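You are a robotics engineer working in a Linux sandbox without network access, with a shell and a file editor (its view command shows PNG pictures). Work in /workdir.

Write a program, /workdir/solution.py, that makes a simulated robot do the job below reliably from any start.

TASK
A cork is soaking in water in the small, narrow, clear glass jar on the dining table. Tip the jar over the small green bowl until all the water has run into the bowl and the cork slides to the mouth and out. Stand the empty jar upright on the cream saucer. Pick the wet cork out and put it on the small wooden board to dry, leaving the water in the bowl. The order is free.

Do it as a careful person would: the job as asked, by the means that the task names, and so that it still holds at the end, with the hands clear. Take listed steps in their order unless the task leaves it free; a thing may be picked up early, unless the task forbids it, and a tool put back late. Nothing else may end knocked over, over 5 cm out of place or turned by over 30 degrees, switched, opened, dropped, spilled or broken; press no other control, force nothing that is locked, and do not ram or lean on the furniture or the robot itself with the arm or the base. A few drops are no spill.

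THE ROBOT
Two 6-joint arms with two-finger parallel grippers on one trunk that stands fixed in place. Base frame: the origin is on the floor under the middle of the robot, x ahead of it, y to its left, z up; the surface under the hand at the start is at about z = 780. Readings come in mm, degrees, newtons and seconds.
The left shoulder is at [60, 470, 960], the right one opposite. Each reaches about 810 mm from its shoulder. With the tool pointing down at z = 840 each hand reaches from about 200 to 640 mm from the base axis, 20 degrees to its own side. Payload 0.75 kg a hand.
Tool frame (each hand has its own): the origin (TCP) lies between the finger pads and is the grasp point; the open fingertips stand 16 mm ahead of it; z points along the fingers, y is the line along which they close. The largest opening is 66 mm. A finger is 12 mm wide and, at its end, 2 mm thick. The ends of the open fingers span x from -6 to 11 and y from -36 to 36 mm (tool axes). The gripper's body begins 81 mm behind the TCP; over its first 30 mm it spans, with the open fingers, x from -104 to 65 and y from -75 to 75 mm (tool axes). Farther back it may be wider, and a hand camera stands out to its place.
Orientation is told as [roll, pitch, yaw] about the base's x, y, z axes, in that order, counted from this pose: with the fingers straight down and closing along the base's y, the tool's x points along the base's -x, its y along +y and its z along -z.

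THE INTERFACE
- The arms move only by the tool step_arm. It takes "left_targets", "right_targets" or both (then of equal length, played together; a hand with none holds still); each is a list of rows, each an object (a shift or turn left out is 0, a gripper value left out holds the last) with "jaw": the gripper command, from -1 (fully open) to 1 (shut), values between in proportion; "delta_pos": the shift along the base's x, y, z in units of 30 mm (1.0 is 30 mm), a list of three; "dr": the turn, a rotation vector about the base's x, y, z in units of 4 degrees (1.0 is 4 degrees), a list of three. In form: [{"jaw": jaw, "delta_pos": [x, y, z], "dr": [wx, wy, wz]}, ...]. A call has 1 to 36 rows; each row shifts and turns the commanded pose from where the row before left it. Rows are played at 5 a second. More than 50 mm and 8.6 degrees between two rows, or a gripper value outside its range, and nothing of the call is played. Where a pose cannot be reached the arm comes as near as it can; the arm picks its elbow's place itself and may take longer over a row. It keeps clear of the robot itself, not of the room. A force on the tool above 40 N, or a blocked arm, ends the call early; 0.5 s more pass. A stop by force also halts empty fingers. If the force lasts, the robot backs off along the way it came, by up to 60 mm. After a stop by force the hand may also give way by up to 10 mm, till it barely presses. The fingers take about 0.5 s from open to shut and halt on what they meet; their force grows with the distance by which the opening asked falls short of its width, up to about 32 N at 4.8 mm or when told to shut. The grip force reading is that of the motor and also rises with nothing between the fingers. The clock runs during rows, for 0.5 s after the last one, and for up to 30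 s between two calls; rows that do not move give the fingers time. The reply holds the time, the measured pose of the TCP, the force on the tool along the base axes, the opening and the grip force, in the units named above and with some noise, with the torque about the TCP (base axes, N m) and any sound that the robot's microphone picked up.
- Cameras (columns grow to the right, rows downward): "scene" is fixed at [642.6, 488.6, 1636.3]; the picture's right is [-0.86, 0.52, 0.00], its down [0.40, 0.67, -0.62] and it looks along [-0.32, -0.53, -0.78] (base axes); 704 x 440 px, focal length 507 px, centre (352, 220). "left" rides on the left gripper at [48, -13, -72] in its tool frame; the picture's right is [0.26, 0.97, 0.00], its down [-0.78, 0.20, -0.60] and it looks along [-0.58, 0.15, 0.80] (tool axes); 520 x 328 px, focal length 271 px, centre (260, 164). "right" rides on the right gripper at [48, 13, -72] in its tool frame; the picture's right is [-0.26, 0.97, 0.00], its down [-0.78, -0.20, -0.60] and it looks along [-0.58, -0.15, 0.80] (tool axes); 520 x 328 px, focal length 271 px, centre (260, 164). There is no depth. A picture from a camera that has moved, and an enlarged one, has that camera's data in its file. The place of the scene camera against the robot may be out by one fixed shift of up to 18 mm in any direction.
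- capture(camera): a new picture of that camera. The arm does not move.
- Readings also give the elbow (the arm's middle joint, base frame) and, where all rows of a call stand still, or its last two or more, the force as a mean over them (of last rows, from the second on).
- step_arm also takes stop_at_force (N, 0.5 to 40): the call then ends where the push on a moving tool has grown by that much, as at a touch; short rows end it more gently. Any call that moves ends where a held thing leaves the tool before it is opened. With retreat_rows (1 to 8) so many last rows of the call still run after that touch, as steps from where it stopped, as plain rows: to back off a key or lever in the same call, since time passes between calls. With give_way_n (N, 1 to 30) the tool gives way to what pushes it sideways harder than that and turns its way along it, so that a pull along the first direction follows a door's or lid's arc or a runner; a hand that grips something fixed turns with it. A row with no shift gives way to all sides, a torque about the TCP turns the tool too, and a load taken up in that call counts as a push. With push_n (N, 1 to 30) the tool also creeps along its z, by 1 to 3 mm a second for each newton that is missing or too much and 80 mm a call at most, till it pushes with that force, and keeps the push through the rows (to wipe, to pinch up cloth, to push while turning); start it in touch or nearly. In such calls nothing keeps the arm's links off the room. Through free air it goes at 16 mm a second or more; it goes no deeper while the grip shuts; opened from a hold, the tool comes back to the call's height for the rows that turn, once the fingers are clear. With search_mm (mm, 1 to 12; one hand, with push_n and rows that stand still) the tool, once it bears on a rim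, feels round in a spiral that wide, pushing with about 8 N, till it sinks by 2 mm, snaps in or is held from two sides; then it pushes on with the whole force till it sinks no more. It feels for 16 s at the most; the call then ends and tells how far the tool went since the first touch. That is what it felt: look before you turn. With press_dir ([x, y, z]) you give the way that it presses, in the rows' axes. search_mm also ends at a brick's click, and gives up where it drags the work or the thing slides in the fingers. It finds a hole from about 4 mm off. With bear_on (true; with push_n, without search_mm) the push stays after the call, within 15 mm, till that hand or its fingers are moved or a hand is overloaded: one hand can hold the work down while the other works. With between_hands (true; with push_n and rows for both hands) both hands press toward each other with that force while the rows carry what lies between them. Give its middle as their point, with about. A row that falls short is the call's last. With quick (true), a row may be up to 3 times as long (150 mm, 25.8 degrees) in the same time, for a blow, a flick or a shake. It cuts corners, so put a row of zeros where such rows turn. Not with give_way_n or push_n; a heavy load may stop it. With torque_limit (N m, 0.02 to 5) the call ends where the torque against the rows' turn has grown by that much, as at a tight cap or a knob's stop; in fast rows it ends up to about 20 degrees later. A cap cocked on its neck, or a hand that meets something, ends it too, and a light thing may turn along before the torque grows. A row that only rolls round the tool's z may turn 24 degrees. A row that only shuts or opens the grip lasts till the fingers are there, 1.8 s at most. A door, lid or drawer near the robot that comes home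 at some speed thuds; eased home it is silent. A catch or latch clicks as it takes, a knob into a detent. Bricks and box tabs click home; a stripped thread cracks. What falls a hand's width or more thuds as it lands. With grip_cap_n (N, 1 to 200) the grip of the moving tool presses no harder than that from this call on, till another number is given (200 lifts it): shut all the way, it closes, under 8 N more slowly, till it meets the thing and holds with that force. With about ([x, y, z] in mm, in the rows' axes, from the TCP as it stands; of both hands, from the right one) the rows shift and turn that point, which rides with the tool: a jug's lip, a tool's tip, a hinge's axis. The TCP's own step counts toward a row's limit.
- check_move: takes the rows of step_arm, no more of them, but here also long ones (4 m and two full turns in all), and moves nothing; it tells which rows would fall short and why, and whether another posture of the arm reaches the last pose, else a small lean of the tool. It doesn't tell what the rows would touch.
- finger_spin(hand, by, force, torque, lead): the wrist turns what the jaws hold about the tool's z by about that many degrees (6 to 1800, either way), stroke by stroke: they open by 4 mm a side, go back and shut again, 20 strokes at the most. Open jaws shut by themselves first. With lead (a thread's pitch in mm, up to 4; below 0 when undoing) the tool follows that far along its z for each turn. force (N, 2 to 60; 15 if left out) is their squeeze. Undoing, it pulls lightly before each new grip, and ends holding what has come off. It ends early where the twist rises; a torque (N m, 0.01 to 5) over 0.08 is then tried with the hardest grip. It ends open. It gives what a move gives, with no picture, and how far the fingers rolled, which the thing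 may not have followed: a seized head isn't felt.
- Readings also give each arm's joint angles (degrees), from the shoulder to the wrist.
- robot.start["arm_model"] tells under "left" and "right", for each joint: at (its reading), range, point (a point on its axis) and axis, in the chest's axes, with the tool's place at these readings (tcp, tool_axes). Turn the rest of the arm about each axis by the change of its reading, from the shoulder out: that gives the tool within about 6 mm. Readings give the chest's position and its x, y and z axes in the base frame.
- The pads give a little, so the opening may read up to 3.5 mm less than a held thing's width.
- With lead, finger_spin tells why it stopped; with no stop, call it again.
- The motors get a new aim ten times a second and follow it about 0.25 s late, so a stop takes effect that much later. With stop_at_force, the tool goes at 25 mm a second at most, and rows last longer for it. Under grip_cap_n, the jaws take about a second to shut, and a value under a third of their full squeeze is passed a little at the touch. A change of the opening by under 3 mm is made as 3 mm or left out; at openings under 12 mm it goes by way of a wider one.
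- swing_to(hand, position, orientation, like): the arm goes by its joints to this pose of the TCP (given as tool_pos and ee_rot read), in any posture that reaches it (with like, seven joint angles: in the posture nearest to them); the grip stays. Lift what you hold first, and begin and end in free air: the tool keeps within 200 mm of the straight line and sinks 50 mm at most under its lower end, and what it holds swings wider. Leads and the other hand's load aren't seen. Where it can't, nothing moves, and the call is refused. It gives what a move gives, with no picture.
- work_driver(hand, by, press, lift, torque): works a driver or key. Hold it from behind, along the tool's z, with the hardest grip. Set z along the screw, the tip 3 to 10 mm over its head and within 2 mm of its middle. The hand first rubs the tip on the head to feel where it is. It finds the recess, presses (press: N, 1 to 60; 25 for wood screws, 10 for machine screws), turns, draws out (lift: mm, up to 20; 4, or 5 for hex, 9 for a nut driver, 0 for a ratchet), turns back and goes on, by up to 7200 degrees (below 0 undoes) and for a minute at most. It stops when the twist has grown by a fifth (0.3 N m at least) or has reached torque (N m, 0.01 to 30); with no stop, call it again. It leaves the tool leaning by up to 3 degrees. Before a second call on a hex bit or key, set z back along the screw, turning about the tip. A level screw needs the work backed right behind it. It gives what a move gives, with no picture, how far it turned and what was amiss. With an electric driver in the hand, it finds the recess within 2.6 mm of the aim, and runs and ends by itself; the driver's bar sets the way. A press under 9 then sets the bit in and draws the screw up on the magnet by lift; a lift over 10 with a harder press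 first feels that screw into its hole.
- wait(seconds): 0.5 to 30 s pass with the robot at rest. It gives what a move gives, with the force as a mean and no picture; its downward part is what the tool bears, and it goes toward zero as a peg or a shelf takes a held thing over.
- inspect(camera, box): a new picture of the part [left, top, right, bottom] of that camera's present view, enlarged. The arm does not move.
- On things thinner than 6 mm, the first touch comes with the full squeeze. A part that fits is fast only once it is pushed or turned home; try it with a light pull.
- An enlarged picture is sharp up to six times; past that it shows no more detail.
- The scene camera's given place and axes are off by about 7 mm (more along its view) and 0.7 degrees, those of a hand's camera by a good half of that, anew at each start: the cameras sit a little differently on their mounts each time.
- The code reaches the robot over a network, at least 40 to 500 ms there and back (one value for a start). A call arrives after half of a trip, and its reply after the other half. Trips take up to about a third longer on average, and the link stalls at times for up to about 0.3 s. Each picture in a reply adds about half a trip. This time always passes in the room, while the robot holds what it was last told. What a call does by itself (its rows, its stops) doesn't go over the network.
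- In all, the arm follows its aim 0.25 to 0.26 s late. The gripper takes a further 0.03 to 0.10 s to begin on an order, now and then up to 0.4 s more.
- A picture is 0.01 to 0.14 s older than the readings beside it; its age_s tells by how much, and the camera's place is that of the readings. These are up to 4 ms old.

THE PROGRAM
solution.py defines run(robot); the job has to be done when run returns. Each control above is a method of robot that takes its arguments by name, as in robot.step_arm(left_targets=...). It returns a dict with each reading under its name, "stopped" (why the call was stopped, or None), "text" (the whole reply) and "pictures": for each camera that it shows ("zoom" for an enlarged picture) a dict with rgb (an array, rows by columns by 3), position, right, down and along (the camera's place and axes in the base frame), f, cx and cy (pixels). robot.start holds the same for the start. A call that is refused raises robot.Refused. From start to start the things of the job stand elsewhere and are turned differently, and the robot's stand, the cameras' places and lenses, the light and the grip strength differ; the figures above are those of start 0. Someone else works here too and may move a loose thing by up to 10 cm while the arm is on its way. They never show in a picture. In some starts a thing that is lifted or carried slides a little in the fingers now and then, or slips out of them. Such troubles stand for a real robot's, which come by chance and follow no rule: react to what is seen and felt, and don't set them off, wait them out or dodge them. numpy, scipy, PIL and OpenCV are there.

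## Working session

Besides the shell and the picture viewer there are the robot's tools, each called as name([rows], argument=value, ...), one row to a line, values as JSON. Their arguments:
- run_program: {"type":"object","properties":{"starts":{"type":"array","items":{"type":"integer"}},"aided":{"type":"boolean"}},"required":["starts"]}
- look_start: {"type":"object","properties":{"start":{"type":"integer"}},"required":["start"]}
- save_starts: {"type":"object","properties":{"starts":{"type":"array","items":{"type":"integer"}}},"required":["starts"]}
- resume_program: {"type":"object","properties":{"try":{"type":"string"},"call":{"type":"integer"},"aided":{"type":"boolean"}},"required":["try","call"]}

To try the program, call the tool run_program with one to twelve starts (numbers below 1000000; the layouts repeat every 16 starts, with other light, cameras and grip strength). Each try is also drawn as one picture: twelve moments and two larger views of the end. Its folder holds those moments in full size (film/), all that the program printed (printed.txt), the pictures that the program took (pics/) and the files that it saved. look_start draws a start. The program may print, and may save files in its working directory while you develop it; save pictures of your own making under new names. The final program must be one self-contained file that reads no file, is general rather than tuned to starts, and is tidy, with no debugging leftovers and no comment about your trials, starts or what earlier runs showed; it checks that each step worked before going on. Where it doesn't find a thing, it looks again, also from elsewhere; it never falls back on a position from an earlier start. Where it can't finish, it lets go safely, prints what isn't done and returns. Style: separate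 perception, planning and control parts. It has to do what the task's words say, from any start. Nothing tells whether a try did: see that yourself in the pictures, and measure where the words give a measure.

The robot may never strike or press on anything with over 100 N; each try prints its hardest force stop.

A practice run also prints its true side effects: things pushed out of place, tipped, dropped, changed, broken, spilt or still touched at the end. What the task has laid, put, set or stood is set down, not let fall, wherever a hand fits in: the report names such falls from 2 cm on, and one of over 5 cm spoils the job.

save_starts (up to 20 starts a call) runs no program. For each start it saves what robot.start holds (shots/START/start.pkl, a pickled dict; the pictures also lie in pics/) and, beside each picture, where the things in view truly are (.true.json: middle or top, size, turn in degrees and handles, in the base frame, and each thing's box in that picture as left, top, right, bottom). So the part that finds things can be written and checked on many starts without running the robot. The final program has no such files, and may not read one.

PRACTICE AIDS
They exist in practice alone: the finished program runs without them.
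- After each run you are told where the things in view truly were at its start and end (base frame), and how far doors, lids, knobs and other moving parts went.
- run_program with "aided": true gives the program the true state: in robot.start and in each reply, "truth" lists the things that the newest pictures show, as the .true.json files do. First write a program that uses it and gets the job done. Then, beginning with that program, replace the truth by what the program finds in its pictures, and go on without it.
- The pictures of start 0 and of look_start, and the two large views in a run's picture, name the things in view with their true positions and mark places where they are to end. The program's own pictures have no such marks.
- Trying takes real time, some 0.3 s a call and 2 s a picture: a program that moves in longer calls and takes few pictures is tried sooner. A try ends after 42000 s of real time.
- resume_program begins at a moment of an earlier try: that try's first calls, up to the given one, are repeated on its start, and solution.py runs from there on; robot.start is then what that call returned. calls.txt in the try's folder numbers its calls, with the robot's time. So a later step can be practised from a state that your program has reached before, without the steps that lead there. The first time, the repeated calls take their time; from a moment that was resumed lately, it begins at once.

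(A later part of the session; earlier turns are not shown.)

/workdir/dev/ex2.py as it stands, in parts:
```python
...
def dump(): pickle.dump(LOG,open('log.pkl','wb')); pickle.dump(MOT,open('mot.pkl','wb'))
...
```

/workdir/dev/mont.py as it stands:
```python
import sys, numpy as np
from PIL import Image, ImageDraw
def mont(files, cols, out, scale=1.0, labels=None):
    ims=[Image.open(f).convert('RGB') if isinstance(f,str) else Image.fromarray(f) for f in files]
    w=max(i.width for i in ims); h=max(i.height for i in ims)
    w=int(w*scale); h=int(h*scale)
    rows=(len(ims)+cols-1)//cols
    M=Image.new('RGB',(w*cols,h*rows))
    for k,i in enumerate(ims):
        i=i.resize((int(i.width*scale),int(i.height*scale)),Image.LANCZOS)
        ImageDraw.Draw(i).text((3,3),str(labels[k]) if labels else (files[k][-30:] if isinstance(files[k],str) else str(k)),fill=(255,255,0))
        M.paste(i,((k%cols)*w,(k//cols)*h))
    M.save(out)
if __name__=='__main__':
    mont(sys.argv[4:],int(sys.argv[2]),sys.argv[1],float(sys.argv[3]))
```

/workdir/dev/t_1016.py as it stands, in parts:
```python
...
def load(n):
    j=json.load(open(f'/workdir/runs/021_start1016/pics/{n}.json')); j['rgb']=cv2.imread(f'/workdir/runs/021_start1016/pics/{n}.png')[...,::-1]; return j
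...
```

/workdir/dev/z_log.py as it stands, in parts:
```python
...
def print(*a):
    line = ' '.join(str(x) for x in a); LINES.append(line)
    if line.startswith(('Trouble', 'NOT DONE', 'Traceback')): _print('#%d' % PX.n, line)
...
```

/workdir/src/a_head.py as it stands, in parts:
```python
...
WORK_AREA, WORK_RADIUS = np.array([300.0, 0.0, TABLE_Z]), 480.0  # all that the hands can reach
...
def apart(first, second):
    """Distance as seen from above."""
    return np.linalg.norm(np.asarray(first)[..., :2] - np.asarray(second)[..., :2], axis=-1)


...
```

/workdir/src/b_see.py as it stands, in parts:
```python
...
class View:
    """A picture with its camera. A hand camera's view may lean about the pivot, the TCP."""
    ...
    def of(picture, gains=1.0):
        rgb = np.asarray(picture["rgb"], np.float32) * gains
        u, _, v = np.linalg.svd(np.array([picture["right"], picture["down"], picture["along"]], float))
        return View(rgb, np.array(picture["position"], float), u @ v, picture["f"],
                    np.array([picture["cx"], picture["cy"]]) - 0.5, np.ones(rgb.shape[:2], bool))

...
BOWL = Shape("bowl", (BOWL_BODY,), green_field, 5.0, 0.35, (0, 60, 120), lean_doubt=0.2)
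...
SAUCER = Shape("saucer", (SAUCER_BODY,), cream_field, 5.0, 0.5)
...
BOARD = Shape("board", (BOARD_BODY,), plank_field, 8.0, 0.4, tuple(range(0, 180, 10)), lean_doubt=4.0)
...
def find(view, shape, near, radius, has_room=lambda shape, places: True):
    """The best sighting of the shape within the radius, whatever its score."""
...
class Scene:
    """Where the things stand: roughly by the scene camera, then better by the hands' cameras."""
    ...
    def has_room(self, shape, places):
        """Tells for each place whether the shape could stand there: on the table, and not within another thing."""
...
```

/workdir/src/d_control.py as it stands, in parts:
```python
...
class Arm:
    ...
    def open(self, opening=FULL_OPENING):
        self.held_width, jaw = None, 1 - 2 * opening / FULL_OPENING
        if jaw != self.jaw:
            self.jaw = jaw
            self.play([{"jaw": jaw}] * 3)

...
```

```bash
cd /workdir && cat src/c_plan.py && cat src/d_control.py
```

```text
# ======================================================================== planning

class Kinematics:
    """One six-joint arm in closed form. The bend is the sign of the wrist's pitch."""
    LEVEL = tool_axes(0, 0)

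    def __init__(self, start, side):
        model = start["arm_model"][side]
        point = np.array(model["point"])
        upper_arm, outward = point[3] - point[1], level(heading_of(model["tcp"] - point[1]))
        self.shoulder = point[1] + start["chest position"]
        self.upper = np.linalg.norm(upper_arm)
        self.fore = np.linalg.norm(point[5] - point[3])
        self.hand = np.linalg.norm(model["tcp"] - point[5])
        self.crank = np.degrees(np.arctan2(upper_arm @ outward, upper_arm[2])) - model["at"][1]
        self.mirror = -np.sign(model["axis"][0][2])
        self.signs = np.array([-self.mirror, 1, 1, -self.mirror, 1, -self.mirror])
        self.limits = np.delete(model["range"], 2, axis=0)

    def bearing(self, place):
        return heading_of(place - self.shoulder)

    def wrist(self, position, axes):
        return position - self.hand * axes[:, 2] - self.shoulder

    def spare_reach(self, position, axes):
        return self.upper + self.fore - np.linalg.norm(self.wrist(position, axes))

    def joints(self, position, axes, bend):
        """The joint angles for a pose, or for the nearest one when it is too far."""
        wrist = self.wrist(position, axes)
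        span = np.linalg.norm(wrist)
        yaw, chord = heading_of(wrist), np.degrees(np.arccos(wrist[2] / span))
        at_shoulder, at_wrist = (np.degrees(np.arccos(np.clip((a * a + span ** 2 - b * b) / (2 * a * span), -1, 1)))
                                 for a, b in ((self.upper, self.fore), (self.fore, self.upper)))
        rest = turn("ZY", [yaw, chord + at_wrist - 90]).T @ axes @ self.LEVEL.T
        wrist_angles = np.degrees([np.arctan2(bend * rest[1, 0], -bend * rest[2, 0]),
                                   bend * np.arccos(np.clip(rest[0, 0], -1, 1)),
                                   np.arctan2(bend * rest[0, 1], bend * rest[0, 2])])
        arm_angles = [yaw, chord - at_shoulder - self.crank, at_shoulder + at_wrist + self.crank]
        return np.r_[arm_angles, wrist_angles] * self.signs

    def pose(self, joints):
        q = joints * self.signs
        upper, fore = turn("ZY", [q[0], q[1] + self.crank - 90]), turn("ZY", [q[0], q[1] + q[2] - 90])
        axes = fore @ turn("XYX", q[3:]) @ self.LEVEL
        return self.shoulder + self.upper * upper[:, 0] + self.fore * fore[:, 0] + self.hand * axes[:, 2], axes

    def slack(self, position, axes, bend):
        """How far a pose is from joint limits, a straight wrist and a stretched elbow; below 0 is out of reach."""
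        joints = self.joints(position, axes, bend)
        return min((joints - self.limits[:, 0]).min(), (self.limits[:, 1] - joints).min(),
                   abs(joints[4]) - 5, (self.spare_reach(position, axes) - 3) / 3)

    def paced(self, postures, slowness=1):
        """Postures for the rows after the first. A nearly straight elbow reads its friction as force: go slowly."""
        rows = []
        for before, after in zip(postures, postures[1:]):
            elbow_step = max(1.5, (min(before[2], after[2]) - self.crank) / 10)
            count = slowness * (1 + int(max(abs(after[2] - before[2]) / elbow_step, abs(after - before).max() / 12)))
            rows.extend(np.linspace(before, after, count + 1)[1:])
        return rows


JAR_BEND, CORK_BEND = -1, 1
JAR_DIP = 35.0  # how far the fingers point below level on the upright jar
SWERVES = (20, 25, 30, 15, 35, 12, 40, 50)  # in order of preference
STAND_OFF, STAND_OFF_HEIGHT = 132.0, 55.0  # the jar's foot before the pour, from the bowl's foot
LIP_SETBACK = 16.0  # how far short of the bowl's middle the lip stays
FINGERTIP = 16.0  # ahead of the TCP
CORK_OPENING, SNUG_OPENING = 40.0, 29.0
EASY_SPARE_REACH, EASY_SLACK, CLEARANCE = 32.0, 9.0, 18.0

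GRIPPER_BODY = np.vstack([lattice([-25, 25], np.linspace(-75, 75, 7), [-81, -111]),
                          lattice([-95, -60], [-24, 0, 24], [-81]), lattice([-104], [-24, 0, 24], [-102, -111]),
                          lattice([45, 65], [-30, 0, 30], [-66, -81, -111])])
JAR_IN_HAND = tool_axes(0, JAR_DIP, 180)


def held_jar(radius=JAR_RADIUS, low=0.0, high=JAR_HEIGHT):
    """Points on the gripped jar, in tool axes."""
    return (rings([(radius, z) for z in np.linspace(low, high, 5)], 16) - JAR_GRIP_HEIGHT * UP) @ JAR_IN_HAND


def hand_points(opening):
    """Points on the fingers' backs and the gripper's body, in tool axes."""
    fingers = [lattice(np.interp(z, [-57, FINGERTIP], [24, 6]) * np.array([-1, 1]),
                       (opening / 2 + np.interp(z, [-57, FINGERTIP], [29, 2])) * np.array([-1, 1]), [z])
               for z in np.linspace(FINGERTIP, -57, 6)]
    return np.vstack(fingers + [GRIPPER_BODY])


def headroom(points, things):
    """The least height of the points over the table and the things with their berths."""
    ground = np.full(len(points), TABLE_Z)
    for thing in things:
        outside = apart(points, thing.place) - thing.radius - thing.shape.berth
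        ground = np.maximum(ground, np.interp(outside, [0, 25], [max(thing.place[2], TABLE_Z) + thing.height, TABLE_Z]))
    return (points[:, 2] - ground).min()


def drawn_in(kin, position, axes, most):
    """The position, brought nearer to the shoulder till the elbow is well bent."""
    back = np.clip(EASY_SPARE_REACH - kin.spare_reach(position, axes), 0, most)
    return position - back * level(heading_of(kin.wrist(position, axes)))


def straight(start, end, speed):
    """Poses, one for each row, that ease along a straight line. The speed is in mm for a row."""
    shift, twist = end[0] - start[0], turn_between(start[1], end[1])
    count = int(np.ceil(max(np.linalg.norm(shift), 5 * np.linalg.norm(twist), 1.0) / speed))
    shares = np.sin(np.arange(1, count + 1) / count * np.pi / 2) ** 2
    return [(start[0] + part * shift, turn_by(part * twist) @ start[1]) for part in shares]


def route(kin, start, end, points, things, speed):
    """A straight way if the points (tool axes) keep clear of the things on it, else one up, across and down."""
    line = straight(start, end, 8.0)
    lack = max(CLEARANCE - headroom(points @ axes.T + position, things) for position, axes in line)
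    raised = [(drawn_in(kin, position + lack * UP, axes, 10.0), axes) for position, axes in (start, end)]
    stops = [start, *raised, end] if lack > 3 else [start, end]
    return [pose for first, second in zip(stops, stops[1:]) for pose in straight(first, second, speed)]


def jar_axes(kin, place, swerve, dip=JAR_DIP, roll=0.0):
    """The side grip, camera uppermost. The swerve from the shoulder's bearing keeps the wrist bent."""
    return tool_axes(kin.bearing(place) + swerve, dip, 180 + roll)


def upright_jar_pose(kin, foot, height, things):
    """The hand's pose that much over its grip on a jar standing at the foot."""
    position = foot + JAR_GRIP_HEIGHT * UP

    def merit(swerve):
        axes = jar_axes(kin, foot, swerve)
        slack = min(kin.slack(position + lift * UP, axes, JAR_BEND) for lift in (0, 100))
        return min(slack, headroom(hand_points(FULL_OPENING) @ axes.T + position, things) - 5, EASY_SLACK)

    axes = jar_axes(kin, foot, max(SWERVES, key=merit))
    return drawn_in(kin, position + height * UP, axes, max(0.0, height - 60)), axes


def pour_pose(kin, scene, swerve, roll, last_dip):
    """The lowest safe pose at that roll.

    The jar starts beside the bowl. As it tips, its lip moves to short of the middle, since the cork flies onward.
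    """
    bowl, dip = scene[BOWL], np.interp(roll, [60, 175], [JAR_DIP, last_dip])
    axes = jar_axes(kin, bowl.place, swerve, dip, roll)
    jar_up = axes @ JAR_IN_HAND[2]
    tilt = np.arccos(min(1.0, jar_up[2]))
    flow = level(heading_of(jar_axes(kin, bowl.place, swerve, dip, max(roll, 60)) @ JAR_IN_HAND[2]))
    lip = (JAR_HEIGHT - JAR_GRIP_HEIGHT) * jar_up + JAR_RADIUS * (flow * np.cos(tilt) - UP * np.sin(tilt))
    beside = bowl.place - STAND_OFF * level(heading_of(axes[:, 2]) - 50)
    over = drawn_in(kin, bowl.place - LIP_SETBACK * flow - lip + 90 * UP, axes, 12.0)
    position = at_height(beside + (over - beside) * ramp(np.degrees(tilt), 10, 68),
                         TABLE_Z + JAR_GRIP_HEIGHT + STAND_OFF_HEIGHT)
    points = np.vstack([hand_points(2 * JAR_RADIUS), held_jar()]) @ axes.T + position
    return position + max(0.0, CLEARANCE + 4 - headroom(points, scene)) * UP, axes


def pour_path(kin, scene, last_dip):
    """Poses, one for each row, that turn the jar mouth down: slowly while the water and the cork leave."""
    def merit(swerve):
        poses = [pour_pose(kin, scene, swerve, roll, last_dip) for roll in np.linspace(0, 175, 12)]
        slack = min(kin.slack(*pose, JAR_BEND) for pose in poses)
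        return slack > 0, min(slack, EASY_SLACK) - max(position[2] for position, _ in poses) // 10

    swerve = max(SWERVES, key=merit)
    if not merit(swerve)[0]:
        raise Trouble("the bowl is out of reach for pouring")
    rolls = np.r_[np.arange(0, 70, 5), np.arange(70, 176, 2.5)]
    return [pour_pose(kin, scene, swerve, roll, last_dip) for roll in rolls]


def steep_axes(kin, place, heading):
    """Fingers down with the tool's x against the heading, tilted away from the shoulder as the reach needs."""
    for tilt in range(0, 45, 3):
        axes = turn_by(level(kin.bearing(place) - 90) * tilt) @ tool_axes(heading, 90)
        if min(kin.slack(place + lift * UP, axes, CORK_BEND) for lift in (20, 60)) > EASY_SLACK:
            break
    return axes


def overhead_pose(kin, place, height, axes=None, least_back=0.0):
    """A pose that much higher than the place and pointing at it, drawn back so that the fingers do not hide it."""
    axes = steep_axes(kin, place, kin.bearing(place)) if axes is None else axes
    back = level(heading_of(axes[:, 0])) * max(least_back, 0.4 * (height - 60))
    position = place + height * axes[:, 2] / axes[2, 2] + back
    return drawn_in(kin, position, axes, max(0.0, height - 80)), axes


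def cork_axes(kin, cork, heading):
    """The fingers close across a lying cork; of its two ends, the one nearer to the heading is taken."""
    if cork.radius > CORK_LENGTH / 2 - 3:
        heading += (cork.yaw - heading + 90) % 180 - 90
    return steep_axes(kin, cork.place, heading)


def cork_grip_point(cork, axes, bowl):
    """The hand points at the cork's middle and goes as deep as keeps the fingertips clear.

    Near the bowl's wall it shifts a little inward, and minds the wall's slope.
    """
    point, in_bowl = cork.points().mean(0), cork.shape is CORK_IN_BOWL
    if in_bowl:
        for way in level(heading_of(axes[:, 0])), level(heading_of(axes[:, 1])):
            point = point + way * np.interp((bowl.place - point) @ way, [-21, -13, 13, 21], [-3.5, 0, 0, 3.5])
    for depth in np.arange(15.0, -40.0, -0.5):
        tips = point + depth * axes[:, 2] + hand_points(SNUG_OPENING)[:4] @ axes.T
        heights = tips[:, 2] - cork.shape.ground_z
        wall = np.maximum(apart(tips, bowl.place) - BOWL_FLOOR_RADIUS, 0) * in_bowl
        if heights.mean() > 5 and (heights - wall).min() > 1:
            break
    return point + depth * axes[:, 2]


# ======================================================================== control

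JOINT_PLAY = np.array([0.07, 1.0, 0.36, 0.0, 0.0, 0.0])  # how far friction keeps each joint short of its aim
SINKING_FRICTION, TOUCH = 6.0, 2.5  # N: the push read while sinking freely, and what a touch adds to it
MOST_LAG = 14.0  # a hand that stays this far above its aim rests on something


class Arm:
    """One arm with its gripper and camera.

    Each joint is aimed past its goal: by its play in the way it is going, to overcome friction,
    and by a trim that is learned from where the last free move ended.
    """

    def __init__(self, robot, side):
        self.robot, self.side = robot, side
        self.kin = Kinematics(robot.start, side)
        self.read(robot.start)
        self.aim = self.goal = self.pose
        self.way, self.trim = np.zeros(6), np.zeros(6)
        self.jaw = -1.0
        self.held_width = self.load = self.taken_at = self.last_held_at = None
        self.camera = HandCamera(robot.start["pictures"][side], self.position, self.axes, self.opening)

    @property
    def pose(self):
        return self.position, self.axes

    @property
    def joints(self):
        return self.kin.joints(*self.pose, self.bend)

    @property
    def holding(self):
        return self.held_width is not None

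    def read(self, reply):
        self.position = np.array(reply[f"{self.side}_tool_pos"], float)
        self.axes = turn("xyz", reply[f"{self.side}_ee_rot"]) @ FINGERS_DOWN
        self.opening = reply[f"{self.side}_gripper_width"]
        self.push = reply[f"{self.side}_wrist_force"][2]
        self.bend = 1 if reply[f"{self.side}_joint angles"][5] >= 0 else -1

    def view(self):
        return self.camera.view(self.robot.capture(camera=self.side)["pictures"][self.side], self.opening)

    # ---------------------------------------------------------------- moving

    def rows_along(self, postures):
        rows, passed = [], self.joints
        for joints in postures:
            moving = np.abs(joints - passed) > 0.1
            self.way = np.where(moving, np.sign(joints - passed), self.way)
            passed = np.where(moving, joints, passed)
            aim = self.kin.pose(joints + self.trim + self.way * JOINT_PLAY)
            shift, twist = aim[0] - self.aim[0], turn_between(self.aim[1], aim[1])
            count = 1 + int(max(np.linalg.norm(shift) / 49, np.linalg.norm(twist) / 8.5))
            rows += [{"jaw": self.jaw, "delta_pos": list(shift / count / 30), "dr": list(twist / count / 4)}] * count
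            self.aim = aim
        return rows + [{"jaw": self.jaw}]

    def play(self, rows, **options):
        """Tells whether all the rows were played."""
        for first in range(0, len(rows), 36):
            reply = self.robot.step_arm(**{f"{self.side}_targets": rows[first:first + 36]}, **options)
            self.read(reply)
            if reply["stopped"]:
                self.aim = self.pose
                self.read(self.robot.step_arm(**{f"{self.side}_targets": [{"jaw": self.jaw}] * 5}))
            if self.holding:
                self.last_held_at = self.position
                if self.opening < self.held_width - 6:
                    self.held_width = None
                    raise Trouble(f"the {self.side} hand lost its hold")
            if reply["stopped"]:
                return False
        return True

    def follow(self, poses, in_free_air=True):
        """Tells whether the arm got through. In free air a stop is put down to friction, and it goes on slowly."""
        if min(self.kin.slack(*pose, self.bend) for pose in poses) < -1:
            raise Trouble(f"the {self.side} arm cannot reach that far")
        postures = [self.kin.joints(*pose, self.bend) for pose in poses]
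        self.goal = poses[-1]
        for slowness in (1, 2, 3) if in_free_air else (1,):
            if self.play(self.rows_along(self.kin.paced([self.joints] + postures, slowness))):
                self.trim += np.clip(postures[-1] - self.joints, -2, 2) * in_free_air
                return True
            postures = postures[np.linalg.norm(np.array(postures) - self.joints, axis=1).argmin():]
        if in_free_air:
            raise Trouble(f"the {self.side} arm is blocked")
        return False

    def move(self, position, axes, speed=28.0):
        self.follow(straight(self.pose, (position, axes), speed))

    def rise(self, z):
        if self.position[2] < z - 8:
            self.move(drawn_in(self.kin, at_height(self.position, z), self.axes, 10.0), self.axes, 16.0)

    def travel(self, position, axes, bend, things):
        """Go to a pose clear of the things, by way of the joints if the wrist has to bend the other way."""
        if bend != self.bend:
            self.rise(TABLE_Z + 240)
            self.swing(at_height(position, max(position[2], TABLE_Z + 240)), axes, bend)
        self.rise(position[2] - 50)
        if np.linalg.norm(position - self.position) + angle_between(self.axes, axes) > 12:
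            points = np.vstack([hand_points(self.opening)] + [self.load] * self.holding)
            self.follow(route(self.kin, self.pose, (position, axes), points, things, 16.0 if self.holding else 28.0))

    def swing(self, position, axes, bend):
        joints, before = self.kin.joints(position, axes, bend), self.joints
        angles = Rotation.from_matrix(axes @ FINGERS_DOWN).as_euler("xyz", degrees=True)
        try:
            reply = self.robot.swing_to(hand=self.side, position=list(position), orientation=list(angles),
                                        like=list(np.insert(joints, 2, 0.0)))
        except self.robot.Refused as refusal:
            raise Trouble(f"the {self.side} arm cannot swing there ({refusal})") from refusal
        self.read(reply)
        if reply["stopped"] or self.bend != bend:
            self.aim = self.pose
            raise Trouble(f"the {self.side} arm did not finish its swing")
        self.aim = self.goal = position, axes
        self.way = np.sign(joints - before)
        self.trim = joints - self.joints - self.way * JOINT_PLAY

    def descend(self, position, axes, way=-UP):
        """Line up over the goal, then go straight down to it that way."""
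        for _ in range(3):
            ahead = position - self.position
            if np.linalg.norm(np.cross(ahead, way)) < 2.5 and angle_between(self.axes, axes) < 3:
                break
            self.move(position - way * max(0.0, ahead @ way - 3), axes)
        if not self.follow(straight(self.pose, (position, axes), 9.0), in_free_air=False):
            raise Trouble(f"the {self.side} hand met something on its way down")

    def touch_down(self, lowest_z, way=-UP):
        """Tells whether the hand, sinking in short steps, met a push beyond its friction. If so, it eases off."""
        position, axes = self.goal
        pushes = [self.push]
        while self.position[2] > lowest_z + 1.5:
            step = way / -way[2] * min(4.0, self.position[2] - lowest_z)
            through = self.follow([(position + step / 2, axes), (position + step, axes)], in_free_air=False)
            position = position + step
            lag, friction = self.position[2] - position[2], max(SINKING_FRICTION, np.median(pushes))
            if not through or lag > MOST_LAG or lag > 2 and self.push > friction + TOUCH:
                self.follow([(position + lag * way / way[2], axes)], in_free_air=False)
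                return True
            pushes.append(self.push)
        return False

    # ---------------------------------------------------------------- the gripper

    def open(self, opening=FULL_OPENING):
        self.held_width, jaw = None, 1 - 2 * opening / FULL_OPENING
        if jaw != self.jaw:
            self.jaw = jaw
            self.play([{"jaw": jaw}] * 3)

    def grip(self, thing, width, force):
        """Shut the fingers on a thing of that width."""
        self.jaw = 1.0
        self.play([{"jaw": self.jaw}] * 3, grip_cap_n=force)
        if not width - 8 < self.opening < width + 4:
            raise Trouble(f"the {self.side} hand missed its grip")
        self.held_width, self.taken_at = self.opening, self.pose
        self.load = (thing.points() - self.position) @ self.axes

    def let_go(self, opening):
        """Open if shut, and draw the fingers out backward and up."""
        if self.jaw == 1.0:
            self.open(opening)
        if self.position[2] < TABLE_Z + 120:
            self.move(self.position - 45 * self.axes[:, 2] + 15 * UP, self.axes, 12.0)
        self.rise(TABLE_Z + 170)

    def set_down(self, position, axes, opening):
        """Lower what is held till it rests, which should be near that pose, and let go."""
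        self.descend(at_height(position, min(self.position[2], position[2] + 18)), axes)
        if not self.touch_down(position[2] - 25):
            raise Trouble(f"nothing was felt under the {self.side} hand")
        self.let_go(opening)
```

```bash
cd /workdir && cat src/e_job.py && cat dev/build.sh && cat dev/t_scene.py && cat dev/t_1016.py && cat dev/mk_scenes.py && cat dev/common.py
```

```text
# ======================================================================== the job

LOOKOUT_HEIGHT = 200.0
FIRST_LIFT = 30.0  # enough to clear the table and the saucer's rim
MOST_SLIDE, MOST_REGRIPS = 13.0, 4  # of the jar in the fingers
MOST_DRIFT = 12.0  # of the cork while the fingers come down around it
LAST_DIPS = (6.0, -5.0, -12.0)  # each further pour ends steeper


class Hand:
    """What both hands' steps share. Each step looks before it acts, checks the outcome and can be begun again."""
    bend = opening = rest_height = None

    def __init__(self, robot, side, scene):
        self.robot, self.arm, self.scene = robot, Arm(robot, side), scene

    def pose_over(self, place, height):
        raise NotImplementedError

    def go(self, position, axes):
        self.arm.travel(position, axes, self.bend, self.scene)

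    def lookouts(self, shape, near, height):
        """Places and heights to look from: over the place, where the scene camera points to, then all around."""
        yield near, height
        if height < LOOKOUT_HEIGHT - 30:
            yield near, LOOKOUT_HEIGHT
        if shape in self.scene.things:
            seen = self.scene.survey(self.robot.capture(camera="scene")["pictures"]["scene"], shape)
            if seen.sure:
                yield seen.place, LOOKOUT_HEIGHT
        for radius in (90, 220):
            for heading in range(0, 360, 60):
                place = near + radius * level(heading)
                if place[0] > TABLE_EDGE_X:
                    yield place, LOOKOUT_HEIGHT

    def seek(self, shape, near, first_height):
        for place, height in self.lookouts(shape, near, first_height):
            pose = self.pose_over(place, height)
            if self.arm.kin.slack(*pose, self.bend) > 0:
                self.go(*pose)
                seen = find(self.arm.view(), shape, place, MOVED_AT_MOST, self.scene.has_room)
                if seen.sure:
                    return seen
        raise Trouble(f"the {shape.name} was not found")

    def approach(self, shape, near, heights):
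        """Come down over a thing, looking at each height, and start over if it has moved."""
        for _ in range(4):
            seen = self.seek(shape, at_height(near, TABLE_Z), heights[0])
            for height in heights[1:]:
                self.arm.move(*self.pose_over(seen.place, height))
                closer = find(self.arm.view(), shape, seen.place, MOVED_AT_MOST)
                if not closer.sure or apart(closer.place, seen.place) > 25:
                    near = closer.place if closer.sure else seen.place
                    break
                seen = closer
            else:
                return seen
        raise Trouble(f"the {shape.name} could not be kept in sight")

    def visit(self, shape, heights):
        """Approach the bowl, the saucer or the board, and note where it is."""
        self.scene.note(self.approach(shape, self.scene[shape].place, heights))
        return self.scene[shape]

    def put_back(self, slide=0.0):
        """Set down what the hand holds where it was taken."""
        position, axes = self.arm.taken_at
        self.go(at_height(position, max(self.arm.position[2], position[2] + FIRST_LIFT)), axes)
        self.arm.set_down(position + slide * UP, axes, self.opening)

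    def clear(self):
        """Take the hand out of the way, empty."""
        arm = self.arm
        if arm.holding:
            self.put_back()
        arm.let_go(self.opening)
        rest = at_height(arm.kin.shoulder + 440 * level(-12 * arm.kin.mirror), TABLE_Z)
        self.go(*self.pose_over(rest, self.rest_height))


class JarHand(Hand):
    bend, opening, rest_height = JAR_BEND, FULL_OPENING, 200.0

    def __init__(self, robot, side, scene):
        super().__init__(robot, side, scene)
        self.pours = self.regrips = 0

    def pose_over(self, place, height):
        return upright_jar_pose(self.arm.kin, place, height, self.scene)

    def check_hold(self, view):
        """A jar that has slid far down in the fingers is put back, to be gripped anew."""
        slide = held_jar_slide(view)
        if slide > MOST_SLIDE and self.regrips < MOST_REGRIPS:
            self.regrips += 1
            self.put_back(slide)
            raise Trouble("the jar slid in the fingers")

    def hold_jar(self):
        arm = self.arm
        if not arm.holding:
            arm.let_go(self.opening)
            near = arm.last_held_at
            if near is None:
                near = (self.visit(BOWL, (150,)).place + self.scene[SAUCER].place) / 2
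            on_saucer = apart(near, self.scene[SAUCER].place) < SAUCER_RADIUS
            jar = self.approach(JAR_ON_SAUCER if on_saucer else JAR, near, (180, 105, 60))
            arm.descend(*self.pose_over(jar.place, 0))
            arm.grip(jar, 2 * JAR_RADIUS, 30)
            arm.rise(arm.position[2] + FIRST_LIFT)
            self.check_hold(arm.view())
        arm.rise(arm.taken_at[0][2] + FIRST_LIFT)

    def face_bowl(self, last_dip):
        """Bring the jar beside the bowl, see that the bowl is where it was, and give the path for the pour."""
        for _ in range(4):
            before = self.scene[BOWL].place
            self.go(*pour_path(self.arm.kin, self.scene, last_dip)[0])
            view = self.arm.view()
            self.check_hold(view)
            bowl = find(view, BOWL, before, MOVED_AT_MOST)
            if not bowl.sure:
                self.visit(BOWL, (120,))
            else:
                self.scene.note(bowl)
            if apart(self.scene[BOWL].place, before) < 20:
                return pour_path(self.arm.kin, self.scene, last_dip)
        raise Trouble("the bowl could not be kept in sight")

    def cork_in_jar(self):
        """Look through the jar with the saucer behind it."""
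        self.visit(SAUCER, (50,))
        view = self.arm.view()
        return share(view, cork_field, held_jar(JAR_RADIUS - 5, 5, 40) @ self.arm.axes.T + view.pivot) > 0.18

    def empty_jar(self):
        self.hold_jar()
        while not self.pours or self.cork_in_jar():
            if self.pours == len(LAST_DIPS):
                raise Trouble("the cork does not leave the jar")
            path = self.face_bowl(LAST_DIPS[self.pours])
            self.go(*path[0])
            self.arm.follow(path + path[-1:] * 9)
            self.pours += 1
            self.arm.follow([(position + 6 * UP, axes) for position, axes in path[:14:-2] + path[14::-1]])

    def stand_jar(self):
        self.hold_jar()
        floor = self.visit(SAUCER, (50, 45)).place + SAUCER_FLOOR * UP
        self.arm.set_down(*self.pose_over(floor, 0), self.opening)
        jar = find(self.arm.view(), JAR_ON_SAUCER, floor, 40)
        if not jar.sure or apart(jar.place, floor) > 25:
            raise Trouble("the jar is not seen standing in the middle of the saucer")
        self.scene.note(jar)


class CorkHand(Hand):
    bend, opening, rest_height = CORK_BEND, CORK_OPENING, 260.0

    def __init__(self, robot, side, scene):
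        super().__init__(robot, side, scene)
        self.grip_height = None

    def pose_over(self, place, height):
        """A held cork keeps the orientation in which it lay, and is carried low: look from farther back."""
        if self.arm.holding:
            return overhead_pose(self.arm.kin, place, height, self.arm.taken_at[1], 70.0)
        return overhead_pose(self.arm.kin, place, height)

    def cork_in_bowl(self):
        """Glare on the water may hide the cork, so a second look is taken from another side."""
        arm = self.arm
        floor = at_height(self.visit(BOWL, (190, 125)).place, CORK_IN_BOWL.ground_z)
        cork = find(arm.view(), CORK_IN_BOWL, floor, 50)
        if not cork.sure:
            axes = steep_axes(arm.kin, floor, arm.kin.bearing(floor) - 60)
            arm.move(*overhead_pose(arm.kin, floor, 120, axes))
            cork = find(arm.view(), CORK_IN_BOWL, floor, 50)
        return cork

    def cork_on_board(self):
        board = self.visit(BOARD, (190,))
        top = at_height(board.place, CORK_ON_BOARD.ground_z)
        return find(self.arm.view().limited_to(board), CORK_ON_BOARD, top, 70)

    def locate_cork(self):
        """In the bowl, else on the board, else on the cloth around where it was lost."""
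        on_board, in_bowl = self.cork_on_board(), self.cork_in_bowl()
        if in_bowl.sure or on_board.sure:
            return in_bowl if in_bowl.sure else on_board
        near = self.scene[BOWL].place if self.arm.last_held_at is None else self.arm.last_held_at
        return self.seek(CORK_ON_CLOTH, at_height(near, TABLE_Z), LOOKOUT_HEIGHT)

    def take(self, cork):
        """Turn the hand to the cork and look twice more. Narrow the fingers around it, and see that it stays."""
        arm, ground_z = self.arm, cork.shape.ground_z
        axes = cork_axes(arm.kin, cork, arm.kin.bearing(cork.place))
        for height in (80, 33):
            foot = at_height(cork.place, ground_z)
            arm.move(*overhead_pose(arm.kin, foot, cork.height + height, axes))
            shape = cork.shape if height > 50 else replace(cork.shape, bodies=(cork.body,))
            closer = find(arm.view(), shape, foot, 40)
            if not closer.sure or apart(closer.place, cork.place) > 25:
                raise Trouble("the cork could not be kept in sight")
            cork = replace(closer, shape=cork.shape)
            axes = cork_axes(arm.kin, cork, heading_of(-axes[:, 0]))
            arm.open(self.opening)
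        point, way = cork_grip_point(cork, axes, self.scene[BOWL]), axes[:, 2]
        arm.descend(point - 20 * way, axes, way)
        arm.touch_down(point[2] + 8, way)
        arm.open(SNUG_OPENING)
        arm.touch_down(point[2], way)
        last = find(arm.view(), cork.shape, at_height(cork.place, ground_z), 40)
        if last.sure and apart(last.place, cork.place) > MOST_DRIFT:
            raise Trouble("the cork moved from between the fingers")
        arm.grip(cork, 2 * CORK_RADIUS, 15)
        self.grip_height = arm.position[2] - ground_z

    def dry_cork(self):
        arm = self.arm
        if not arm.holding:
            arm.let_go(self.opening)
            arm.open()
            self.take(self.locate_cork())
        arm.rise(TABLE_Z + 105)
        top = at_height(self.visit(BOARD, (100,)).place, CORK_ON_BOARD.ground_z)
        arm.set_down(top + self.grip_height * UP, arm.taken_at[1], self.opening)
        arm.open()
        if not self.cork_on_board().sure:
            raise Trouble("the cork is not seen on the board")


def attempt(step, tries):
    """Tells whether the step worked in that many tries."""
    for _ in range(tries):
        try:
            step()
            return True
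        except Trouble as trouble:
            print(f"Trouble: {trouble}.")
    return False


def run(robot):
    scene = Scene(robot.start["pictures"]["scene"])
    left, right = JarHand(robot, "left", scene), CorkHand(robot, "right", scene)
    attempt(right.clear, 2)
    done = {"pour the water and the cork into the bowl": attempt(left.empty_jar, 9),
            "stand the jar on the saucer": attempt(left.stand_jar, 5),
            "clear the left hand": attempt(left.clear, 2),
            "put the cork on the board": left.pours > 0 and attempt(right.dry_cork, 9),
            "clear the right hand": attempt(right.clear, 2)}
    for step, worked in done.items():
        print(f"{'Done' if worked else 'NOT DONE'}: {step}.")
#!/bin/bash
cd /workdir; cat src/*.py > solution.py; [ "$1" = dev ] && cat dev/z_log.py >> solution.py; python -m py_compile solution.py && rm -rf __pycache__; wc -l solution.py
from common import *
from multiprocessing import Pool
def one(n):
    if isinstance(n,str): st=pickle.load(open(f'/workdir/runs/{n}/log.pkl','rb'))[0][1]; TT=st['truth']
    else: st=pickle.load(open(f'/workdir/shots/{n}/start.pkl','rb')); TT=json.load(open(f'/workdir/shots/{n}/pics/000_scene.true.json'))['things']
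    T={t['name']:at_height(t['centre'],781) for t in TT}
    T['bread']=T['saucer']+[334,-254,0]
    pic=st['pictures']['scene']; sc=Scene(pic); v=View.of(pic,sc.gains); row=[]; SS=[]
    for sh,k in((BOWL,'bowl'),(SAUCER,'saucer'),(BOARD,'wooden board'),(BREAD_BOWL,'bread')):
        s=sc.things.get(sh) or sc.survey(pic,sh); SS.append(s)
        pass
        s2=find(v,sh,sc[BOWL].place if sh is BREAD_BOWL else WORK_AREA,WORK_RADIUS,lambda shp,P:(sc.has_room(shp,P) if sh is not BOWL else P[:,0]>290)&(apart(P,T[k])>130))
        row.append([*(s.place-T[k])[:2],s.score,s2.score])
        if s2.score>s.score-.12 or apart(s.place,T[k])>70: print(n,k,'%.2f'%s.score,s.place-T[k],'false %.2f'%s2.score,s2.place,s2.place-T[k],flush=True)
    return n,np.array(row),v.position,draw(v,SS)
if __name__=='__main__':
    R=Pool(os.cpu_count()).map(one,sorted(int(x) for x in os.listdir('/workdir/shots'))+['011_start201','011_start211']); A=np.array([r[1] for r in R]); np.set_printoptions(precision=2)
    for k,nm in enumerate(['bowl','saucer','board','bread']):
        rel=A[:,k,:2]-A[:,0,:2]; print(nm,'abs err max',np.sort(np.linalg.norm(A[:,k,:2],axis=1))[-3:].round(),'rel to bowl max',np.linalg.norm(rel,axis=1).max().round(),'scores',np.sort(A[:,k,2])[:5],'false',np.sort(A[:,k,3])[-4:],'least margin',np.sort(A[:,k,2]-A[:,k,3])[:4])
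    mg=A[:,:,2]-A[:,:,3]; idx=list(np.argsort(mg[:,2])[:4])+list(np.argsort(mg[:,3])[:2])+list(np.argsort(mg[:,0])[:2])+list(np.argsort(mg[:,1])[:1])
    mont([R[i][3] for i in idx],3,'m0.png',.8,[R[i][0] for i in idx])
from common import *
import S as M
st=pickle.load(open('/workdir/shots/1016/start.pkl','rb')); pic=st['pictures']['scene']; sc=Scene(pic); v=View.of(pic,sc.gains); print(sc.gains)
for t in sc: print(t.shape.name,'%.2f'%t.score,t.place,t.yaw)
tr=find(v,BOARD,np.array([470,-280,781.]),60); print('true board',tr.score,tr.place)
def load(n):
    j=json.load(open(f'/workdir/runs/021_start1016/pics/{n}.json')); j['rgb']=cv2.imread(f'/workdir/runs/021_start1016/pics/{n}.png')[...,::-1]; return j
cam=HandCamera(st['pictures']['right'],np.array(st['right_tool_pos']),gt.rot_of(st['right_ee_rot']),66)
ims=[draw(v,list(sc)+[tr]),np.repeat((np.clip(plank_field(v,WORK_AREA),0,1)*255).astype(np.uint8)[...,None],3,2)]
near=sc[BOARD].place
for n,w in (('080_right',66),('236_right',22)):
    h=cam.view(load(n),w); s=find(h,BOARD,near if w>60 else np.array([400,-200,781.]),130,sc.has_room); print(n,s.score,s.place,s.lean)
    ims+=[cv2.resize(draw(h,[s]),(704,440)),cv2.resize(np.repeat((np.clip(plank_field(h,near),0,1)*255).astype(np.uint8)[...,None],3,2),(704,440))]
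mont(ims,2,'m0.png',1.15,['']*len(ims))
from common import *
out=[]
for n in sorted(int(x) for x in os.listdir('/workdir/shots')):
    st=pickle.load(open(f'/workdir/shots/{n}/start.pkl','rb')); TT=json.load(open(f'/workdir/shots/{n}/pics/000_scene.true.json'))['things']
    out.append((n,st['pictures']['scene'],{t['name']:at_height(t['centre'],781) for t in TT}))
have={o[0] for o in out}
for d in sorted(os.listdir('/workdir/runs')):
    n=int(d.split('start')[1])
    if n in have or not os.path.exists(f'/workdir/runs/{d}/log.pkl'): continue
    try: st=pickle.load(open(f'/workdir/runs/{d}/log.pkl','rb'))[0][1]; out.append((n,st['pictures']['scene'],{t['name']:at_height(t['centre'],781) for t in st['truth']})); have.add(n)
    except Exception as e: pass
pickle.dump(out,open('/tmp/scenes.pkl','wb')); print(len(out))
for k in range(16): print(k,[tuple(np.round(o[1]['position'],-1).astype(int).tolist()) for o in out if o[0]%16==k][:5])
import sys,pickle,json,time,glob,os; sys.path.insert(0,'/workdir/dev')
import gt
from mont import mont
import types
S=types.ModuleType('S'); sys.modules['S']=S
exec(compile(''.join(open(f).read() for f in sorted(glob.glob('/workdir/src/*.py'))),'S.py','exec'),S.__dict__)
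from S import *
np.set_printoptions(suppress=True,linewidth=220,precision=1)
NAMES={'jar':'glass jar','bowl':'bowl','saucer':'saucer','board':'wooden board','cork':'cork'}
def hand_view(pic,start,side,opening=66,shift=None):
    v0=View.of(start['pictures'][side]); A0=gt.rot_of(start[side+'_ee_rot']); v=View.of(pic)
    M=v.axes.T@v0.axes; axes=M@A0; v.pivot=v.position+M@(start[side+'_tool_pos']-v0.position); sc=None
    if shift is None: shift,sc=mount_shift(v,axes,opening)
    v.position=v.position+axes@shift; v.free=without_fingers(v,axes,opening)
    return v,axes,shift,sc
def draw(v,sights,k=1):
    im=np.clip(v.rgb,0,255).astype(np.uint8); im[~v.free]=im[~v.free]//2+np.array([0,0,60],np.uint8)
    if k!=1: im=cv2.resize(im,None,fx=k,fy=k,interpolation=cv2.INTER_CUBIC)
    for s in sights:
        l=v.leaned(s.lean); u=(l.project(outline(l,s.points(),40)[0])+.5)*k-.5
        for p in u: cv2.circle(im,tuple(np.clip(p*8,-1e5,1e5).astype(int)),6,(255,0,255) if s.score>=s.shape.least_score else (0,255,255),-1,cv2.LINE_AA,3)
        cv2.putText(im,'%s %.2f'%(s.shape.name,s.score),tuple(np.clip(u.min(0),10,1500).astype(int)),0,.4,(255,255,255))
    return im
```

```bash
cd /workdir/dev && ls /tmp/scenes.pkl; nproc; cat > t_scene2.py <<'EOF'
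from common import *
from multiprocessing import Pool
SC=pickle.load(open('/tmp/scenes.pkl','rb'))
def one(i):
    n,pic,T=SC[i]
    sc=Scene(pic); v=View.of(pic,sc.gains); row=[]
    for sh,k in((BOWL,'bowl'),(SAUCER,'saucer'),(BOARD,'wooden board')):
        s=find(v,sh,T[k],70)
        s2=find(v,sh,WORK_AREA,WORK_RADIUS,lambda shp,P:(sc.has_room(shp,P) if sh is not BOWL else P[:,0]>290)&(apart(P,T[k])>130))
        row.append([*(s.place-T[k])[:2],s.score,s2.score,*s2.place[:2],apart(sc[sh].place,T[k])])
    return n,np.array(row)
if __name__=='__main__':
    R=Pool(os.cpu_count()).map(one,range(len(SC))); A=np.array([r[1] for r in R]); np.set_printoptions(precision=2)
    pickle.dump(R,open('/tmp/sc2.pkl','wb'))
    for k,nm in enumerate(['bowl','saucer','board']):
        mg=A[:,k,2]-A[:,k,3]
        print(nm,'scores',np.sort(A[:,k,2])[:8],'false',np.sort(A[:,k,3])[-8:],'wrong',(A[:,k,6]>70).sum())
        for i in np.argsort(mg)[:8]: print('  ',R[i][0],'margin %.2f'%mg[i],A[i,k])
EOF
time python t_scene2.py
```

```text
/tmp/scenes.pkl
2
bowl scores [0.46 0.48 0.49 0.5  0.51 0.51 0.51 0.52] false [0.12 0.12 0.12 0.12 0.13 0.14 0.14 0.15] wrong 0
   1016 margin 0.34 [ -28.87   -1.11    0.46    0.12  572.85 -259.78   28.89]
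   2042 margin 0.38 [   0.41  -30.63    0.48    0.1   365.65 -192.62   30.55]
   9 margin 0.40 [   4.82   15.48    0.51    0.11  622.8  -256.37   16.48]
   15 margin 0.40 [ 15.16  51.78   0.49   0.09 464.45 -25.96  54.18]
   441 margin 0.43 [  18.94  -39.38    0.51    0.07  491.53 -172.64   43.77]
   14 margin 0.46 [  1.69  -8.48   0.5    0.04 308.59 -43.46   8.88]
   358 margin 0.47 [   1.92   14.37    0.52    0.05  580.34 -326.68   14.44]
   211 margin 0.47 [  -9.68  -12.14    0.51    0.04  453.53 -311.47   16.05]
saucer scores [0.74 0.79 0.8  0.85 0.9  0.9  0.9  0.9 ] false [0.57 0.57 0.57 0.57 0.58 0.61 0.62 0.65] wrong 1
   447 margin 0.21 [  0.02   9.     0.79   0.57 301.17 382.29   9.14]
   326 margin 0.28 [  4.44  47.6    0.9    0.62 324.62 408.65  47.81]
   204 margin 0.28 [ 20.3   19.45   0.93   0.65 482.15 383.98  28.12]
   2056 margin 0.33 [  2.29  10.04   0.9    0.57 454.82 424.94  10.32]
   331 margin 0.35 [ -8.99  19.19   0.92   0.58 445.01 432.93  21.19]
   430 margin 0.37 [ -6.89   3.21   0.94   0.57 449.29 369.26   7.56]
   301 margin 0.38 [ 16.15  -3.53   0.95   0.57 471.6  361.67  16.53]
   1 margin 0.39 [ -26.87  -16.94    0.85    0.47  452.23 -401.28   31.9 ]
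board scores [0.28 0.38 0.43 0.44 0.44 0.45 0.45 0.45] false [0.42 0.43 0.43 0.43 0.46 0.47 0.51 0.53] wrong 2
   1016 margin -0.02 [-20.15   3.19   0.38   0.4  333.27 363.59 657.95]
   102 margin -0.00 [  22.8    11.3     0.53    0.53  382.18 -475.94   25.41]
   337 margin 0.03 [ -16.31   -2.76    0.28    0.25  414.38 -470.12   16.07]
   315 margin 0.11 [ -0.47  13.39   0.51   0.41 324.07 383.75  18.85]
   200 margin 0.11 [  12.02   -3.48    0.57    0.46  657.21 -248.04   12.58]
   425 margin 0.12 [  10.16  -15.17    0.45    0.33  649.98 -235.76   24.82]
   316 margin 0.13 [ -3.18   3.96   0.44   0.31 326.66 324.37   5.32]
   108 margin 0.16 [  -6.14   11.19    0.54    0.38  650.29 -246.76   10.92]
real	8m16.481s
user	15m36.549s
sys	0m7.448s
```

```bash
cd /workdir/dev && python t_1016.py
```

```text
[1.  1.  1.1]
bowl 0.46 [526.1 -91.1 781. ] 7.227547310635641
bread bowl 0.69 [768.6 -20.5 781. ] 12.27309931288446
saucer 1.00 [433.7 209.3 781. ] 1.5299280778154913
board 0.40 [333.3 363.6 781. ] 35.53002238952094
true board 0.37546634674072266 [ 449.9 -276.8  781. ]
080_right 0.49859715779622393 [324.2 340.2 781. ] [-1.2 -1.4]
236_right 0.5622390859267291 [ 470.9 -284.8  779.9] [ 0.1 -0.7]
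```

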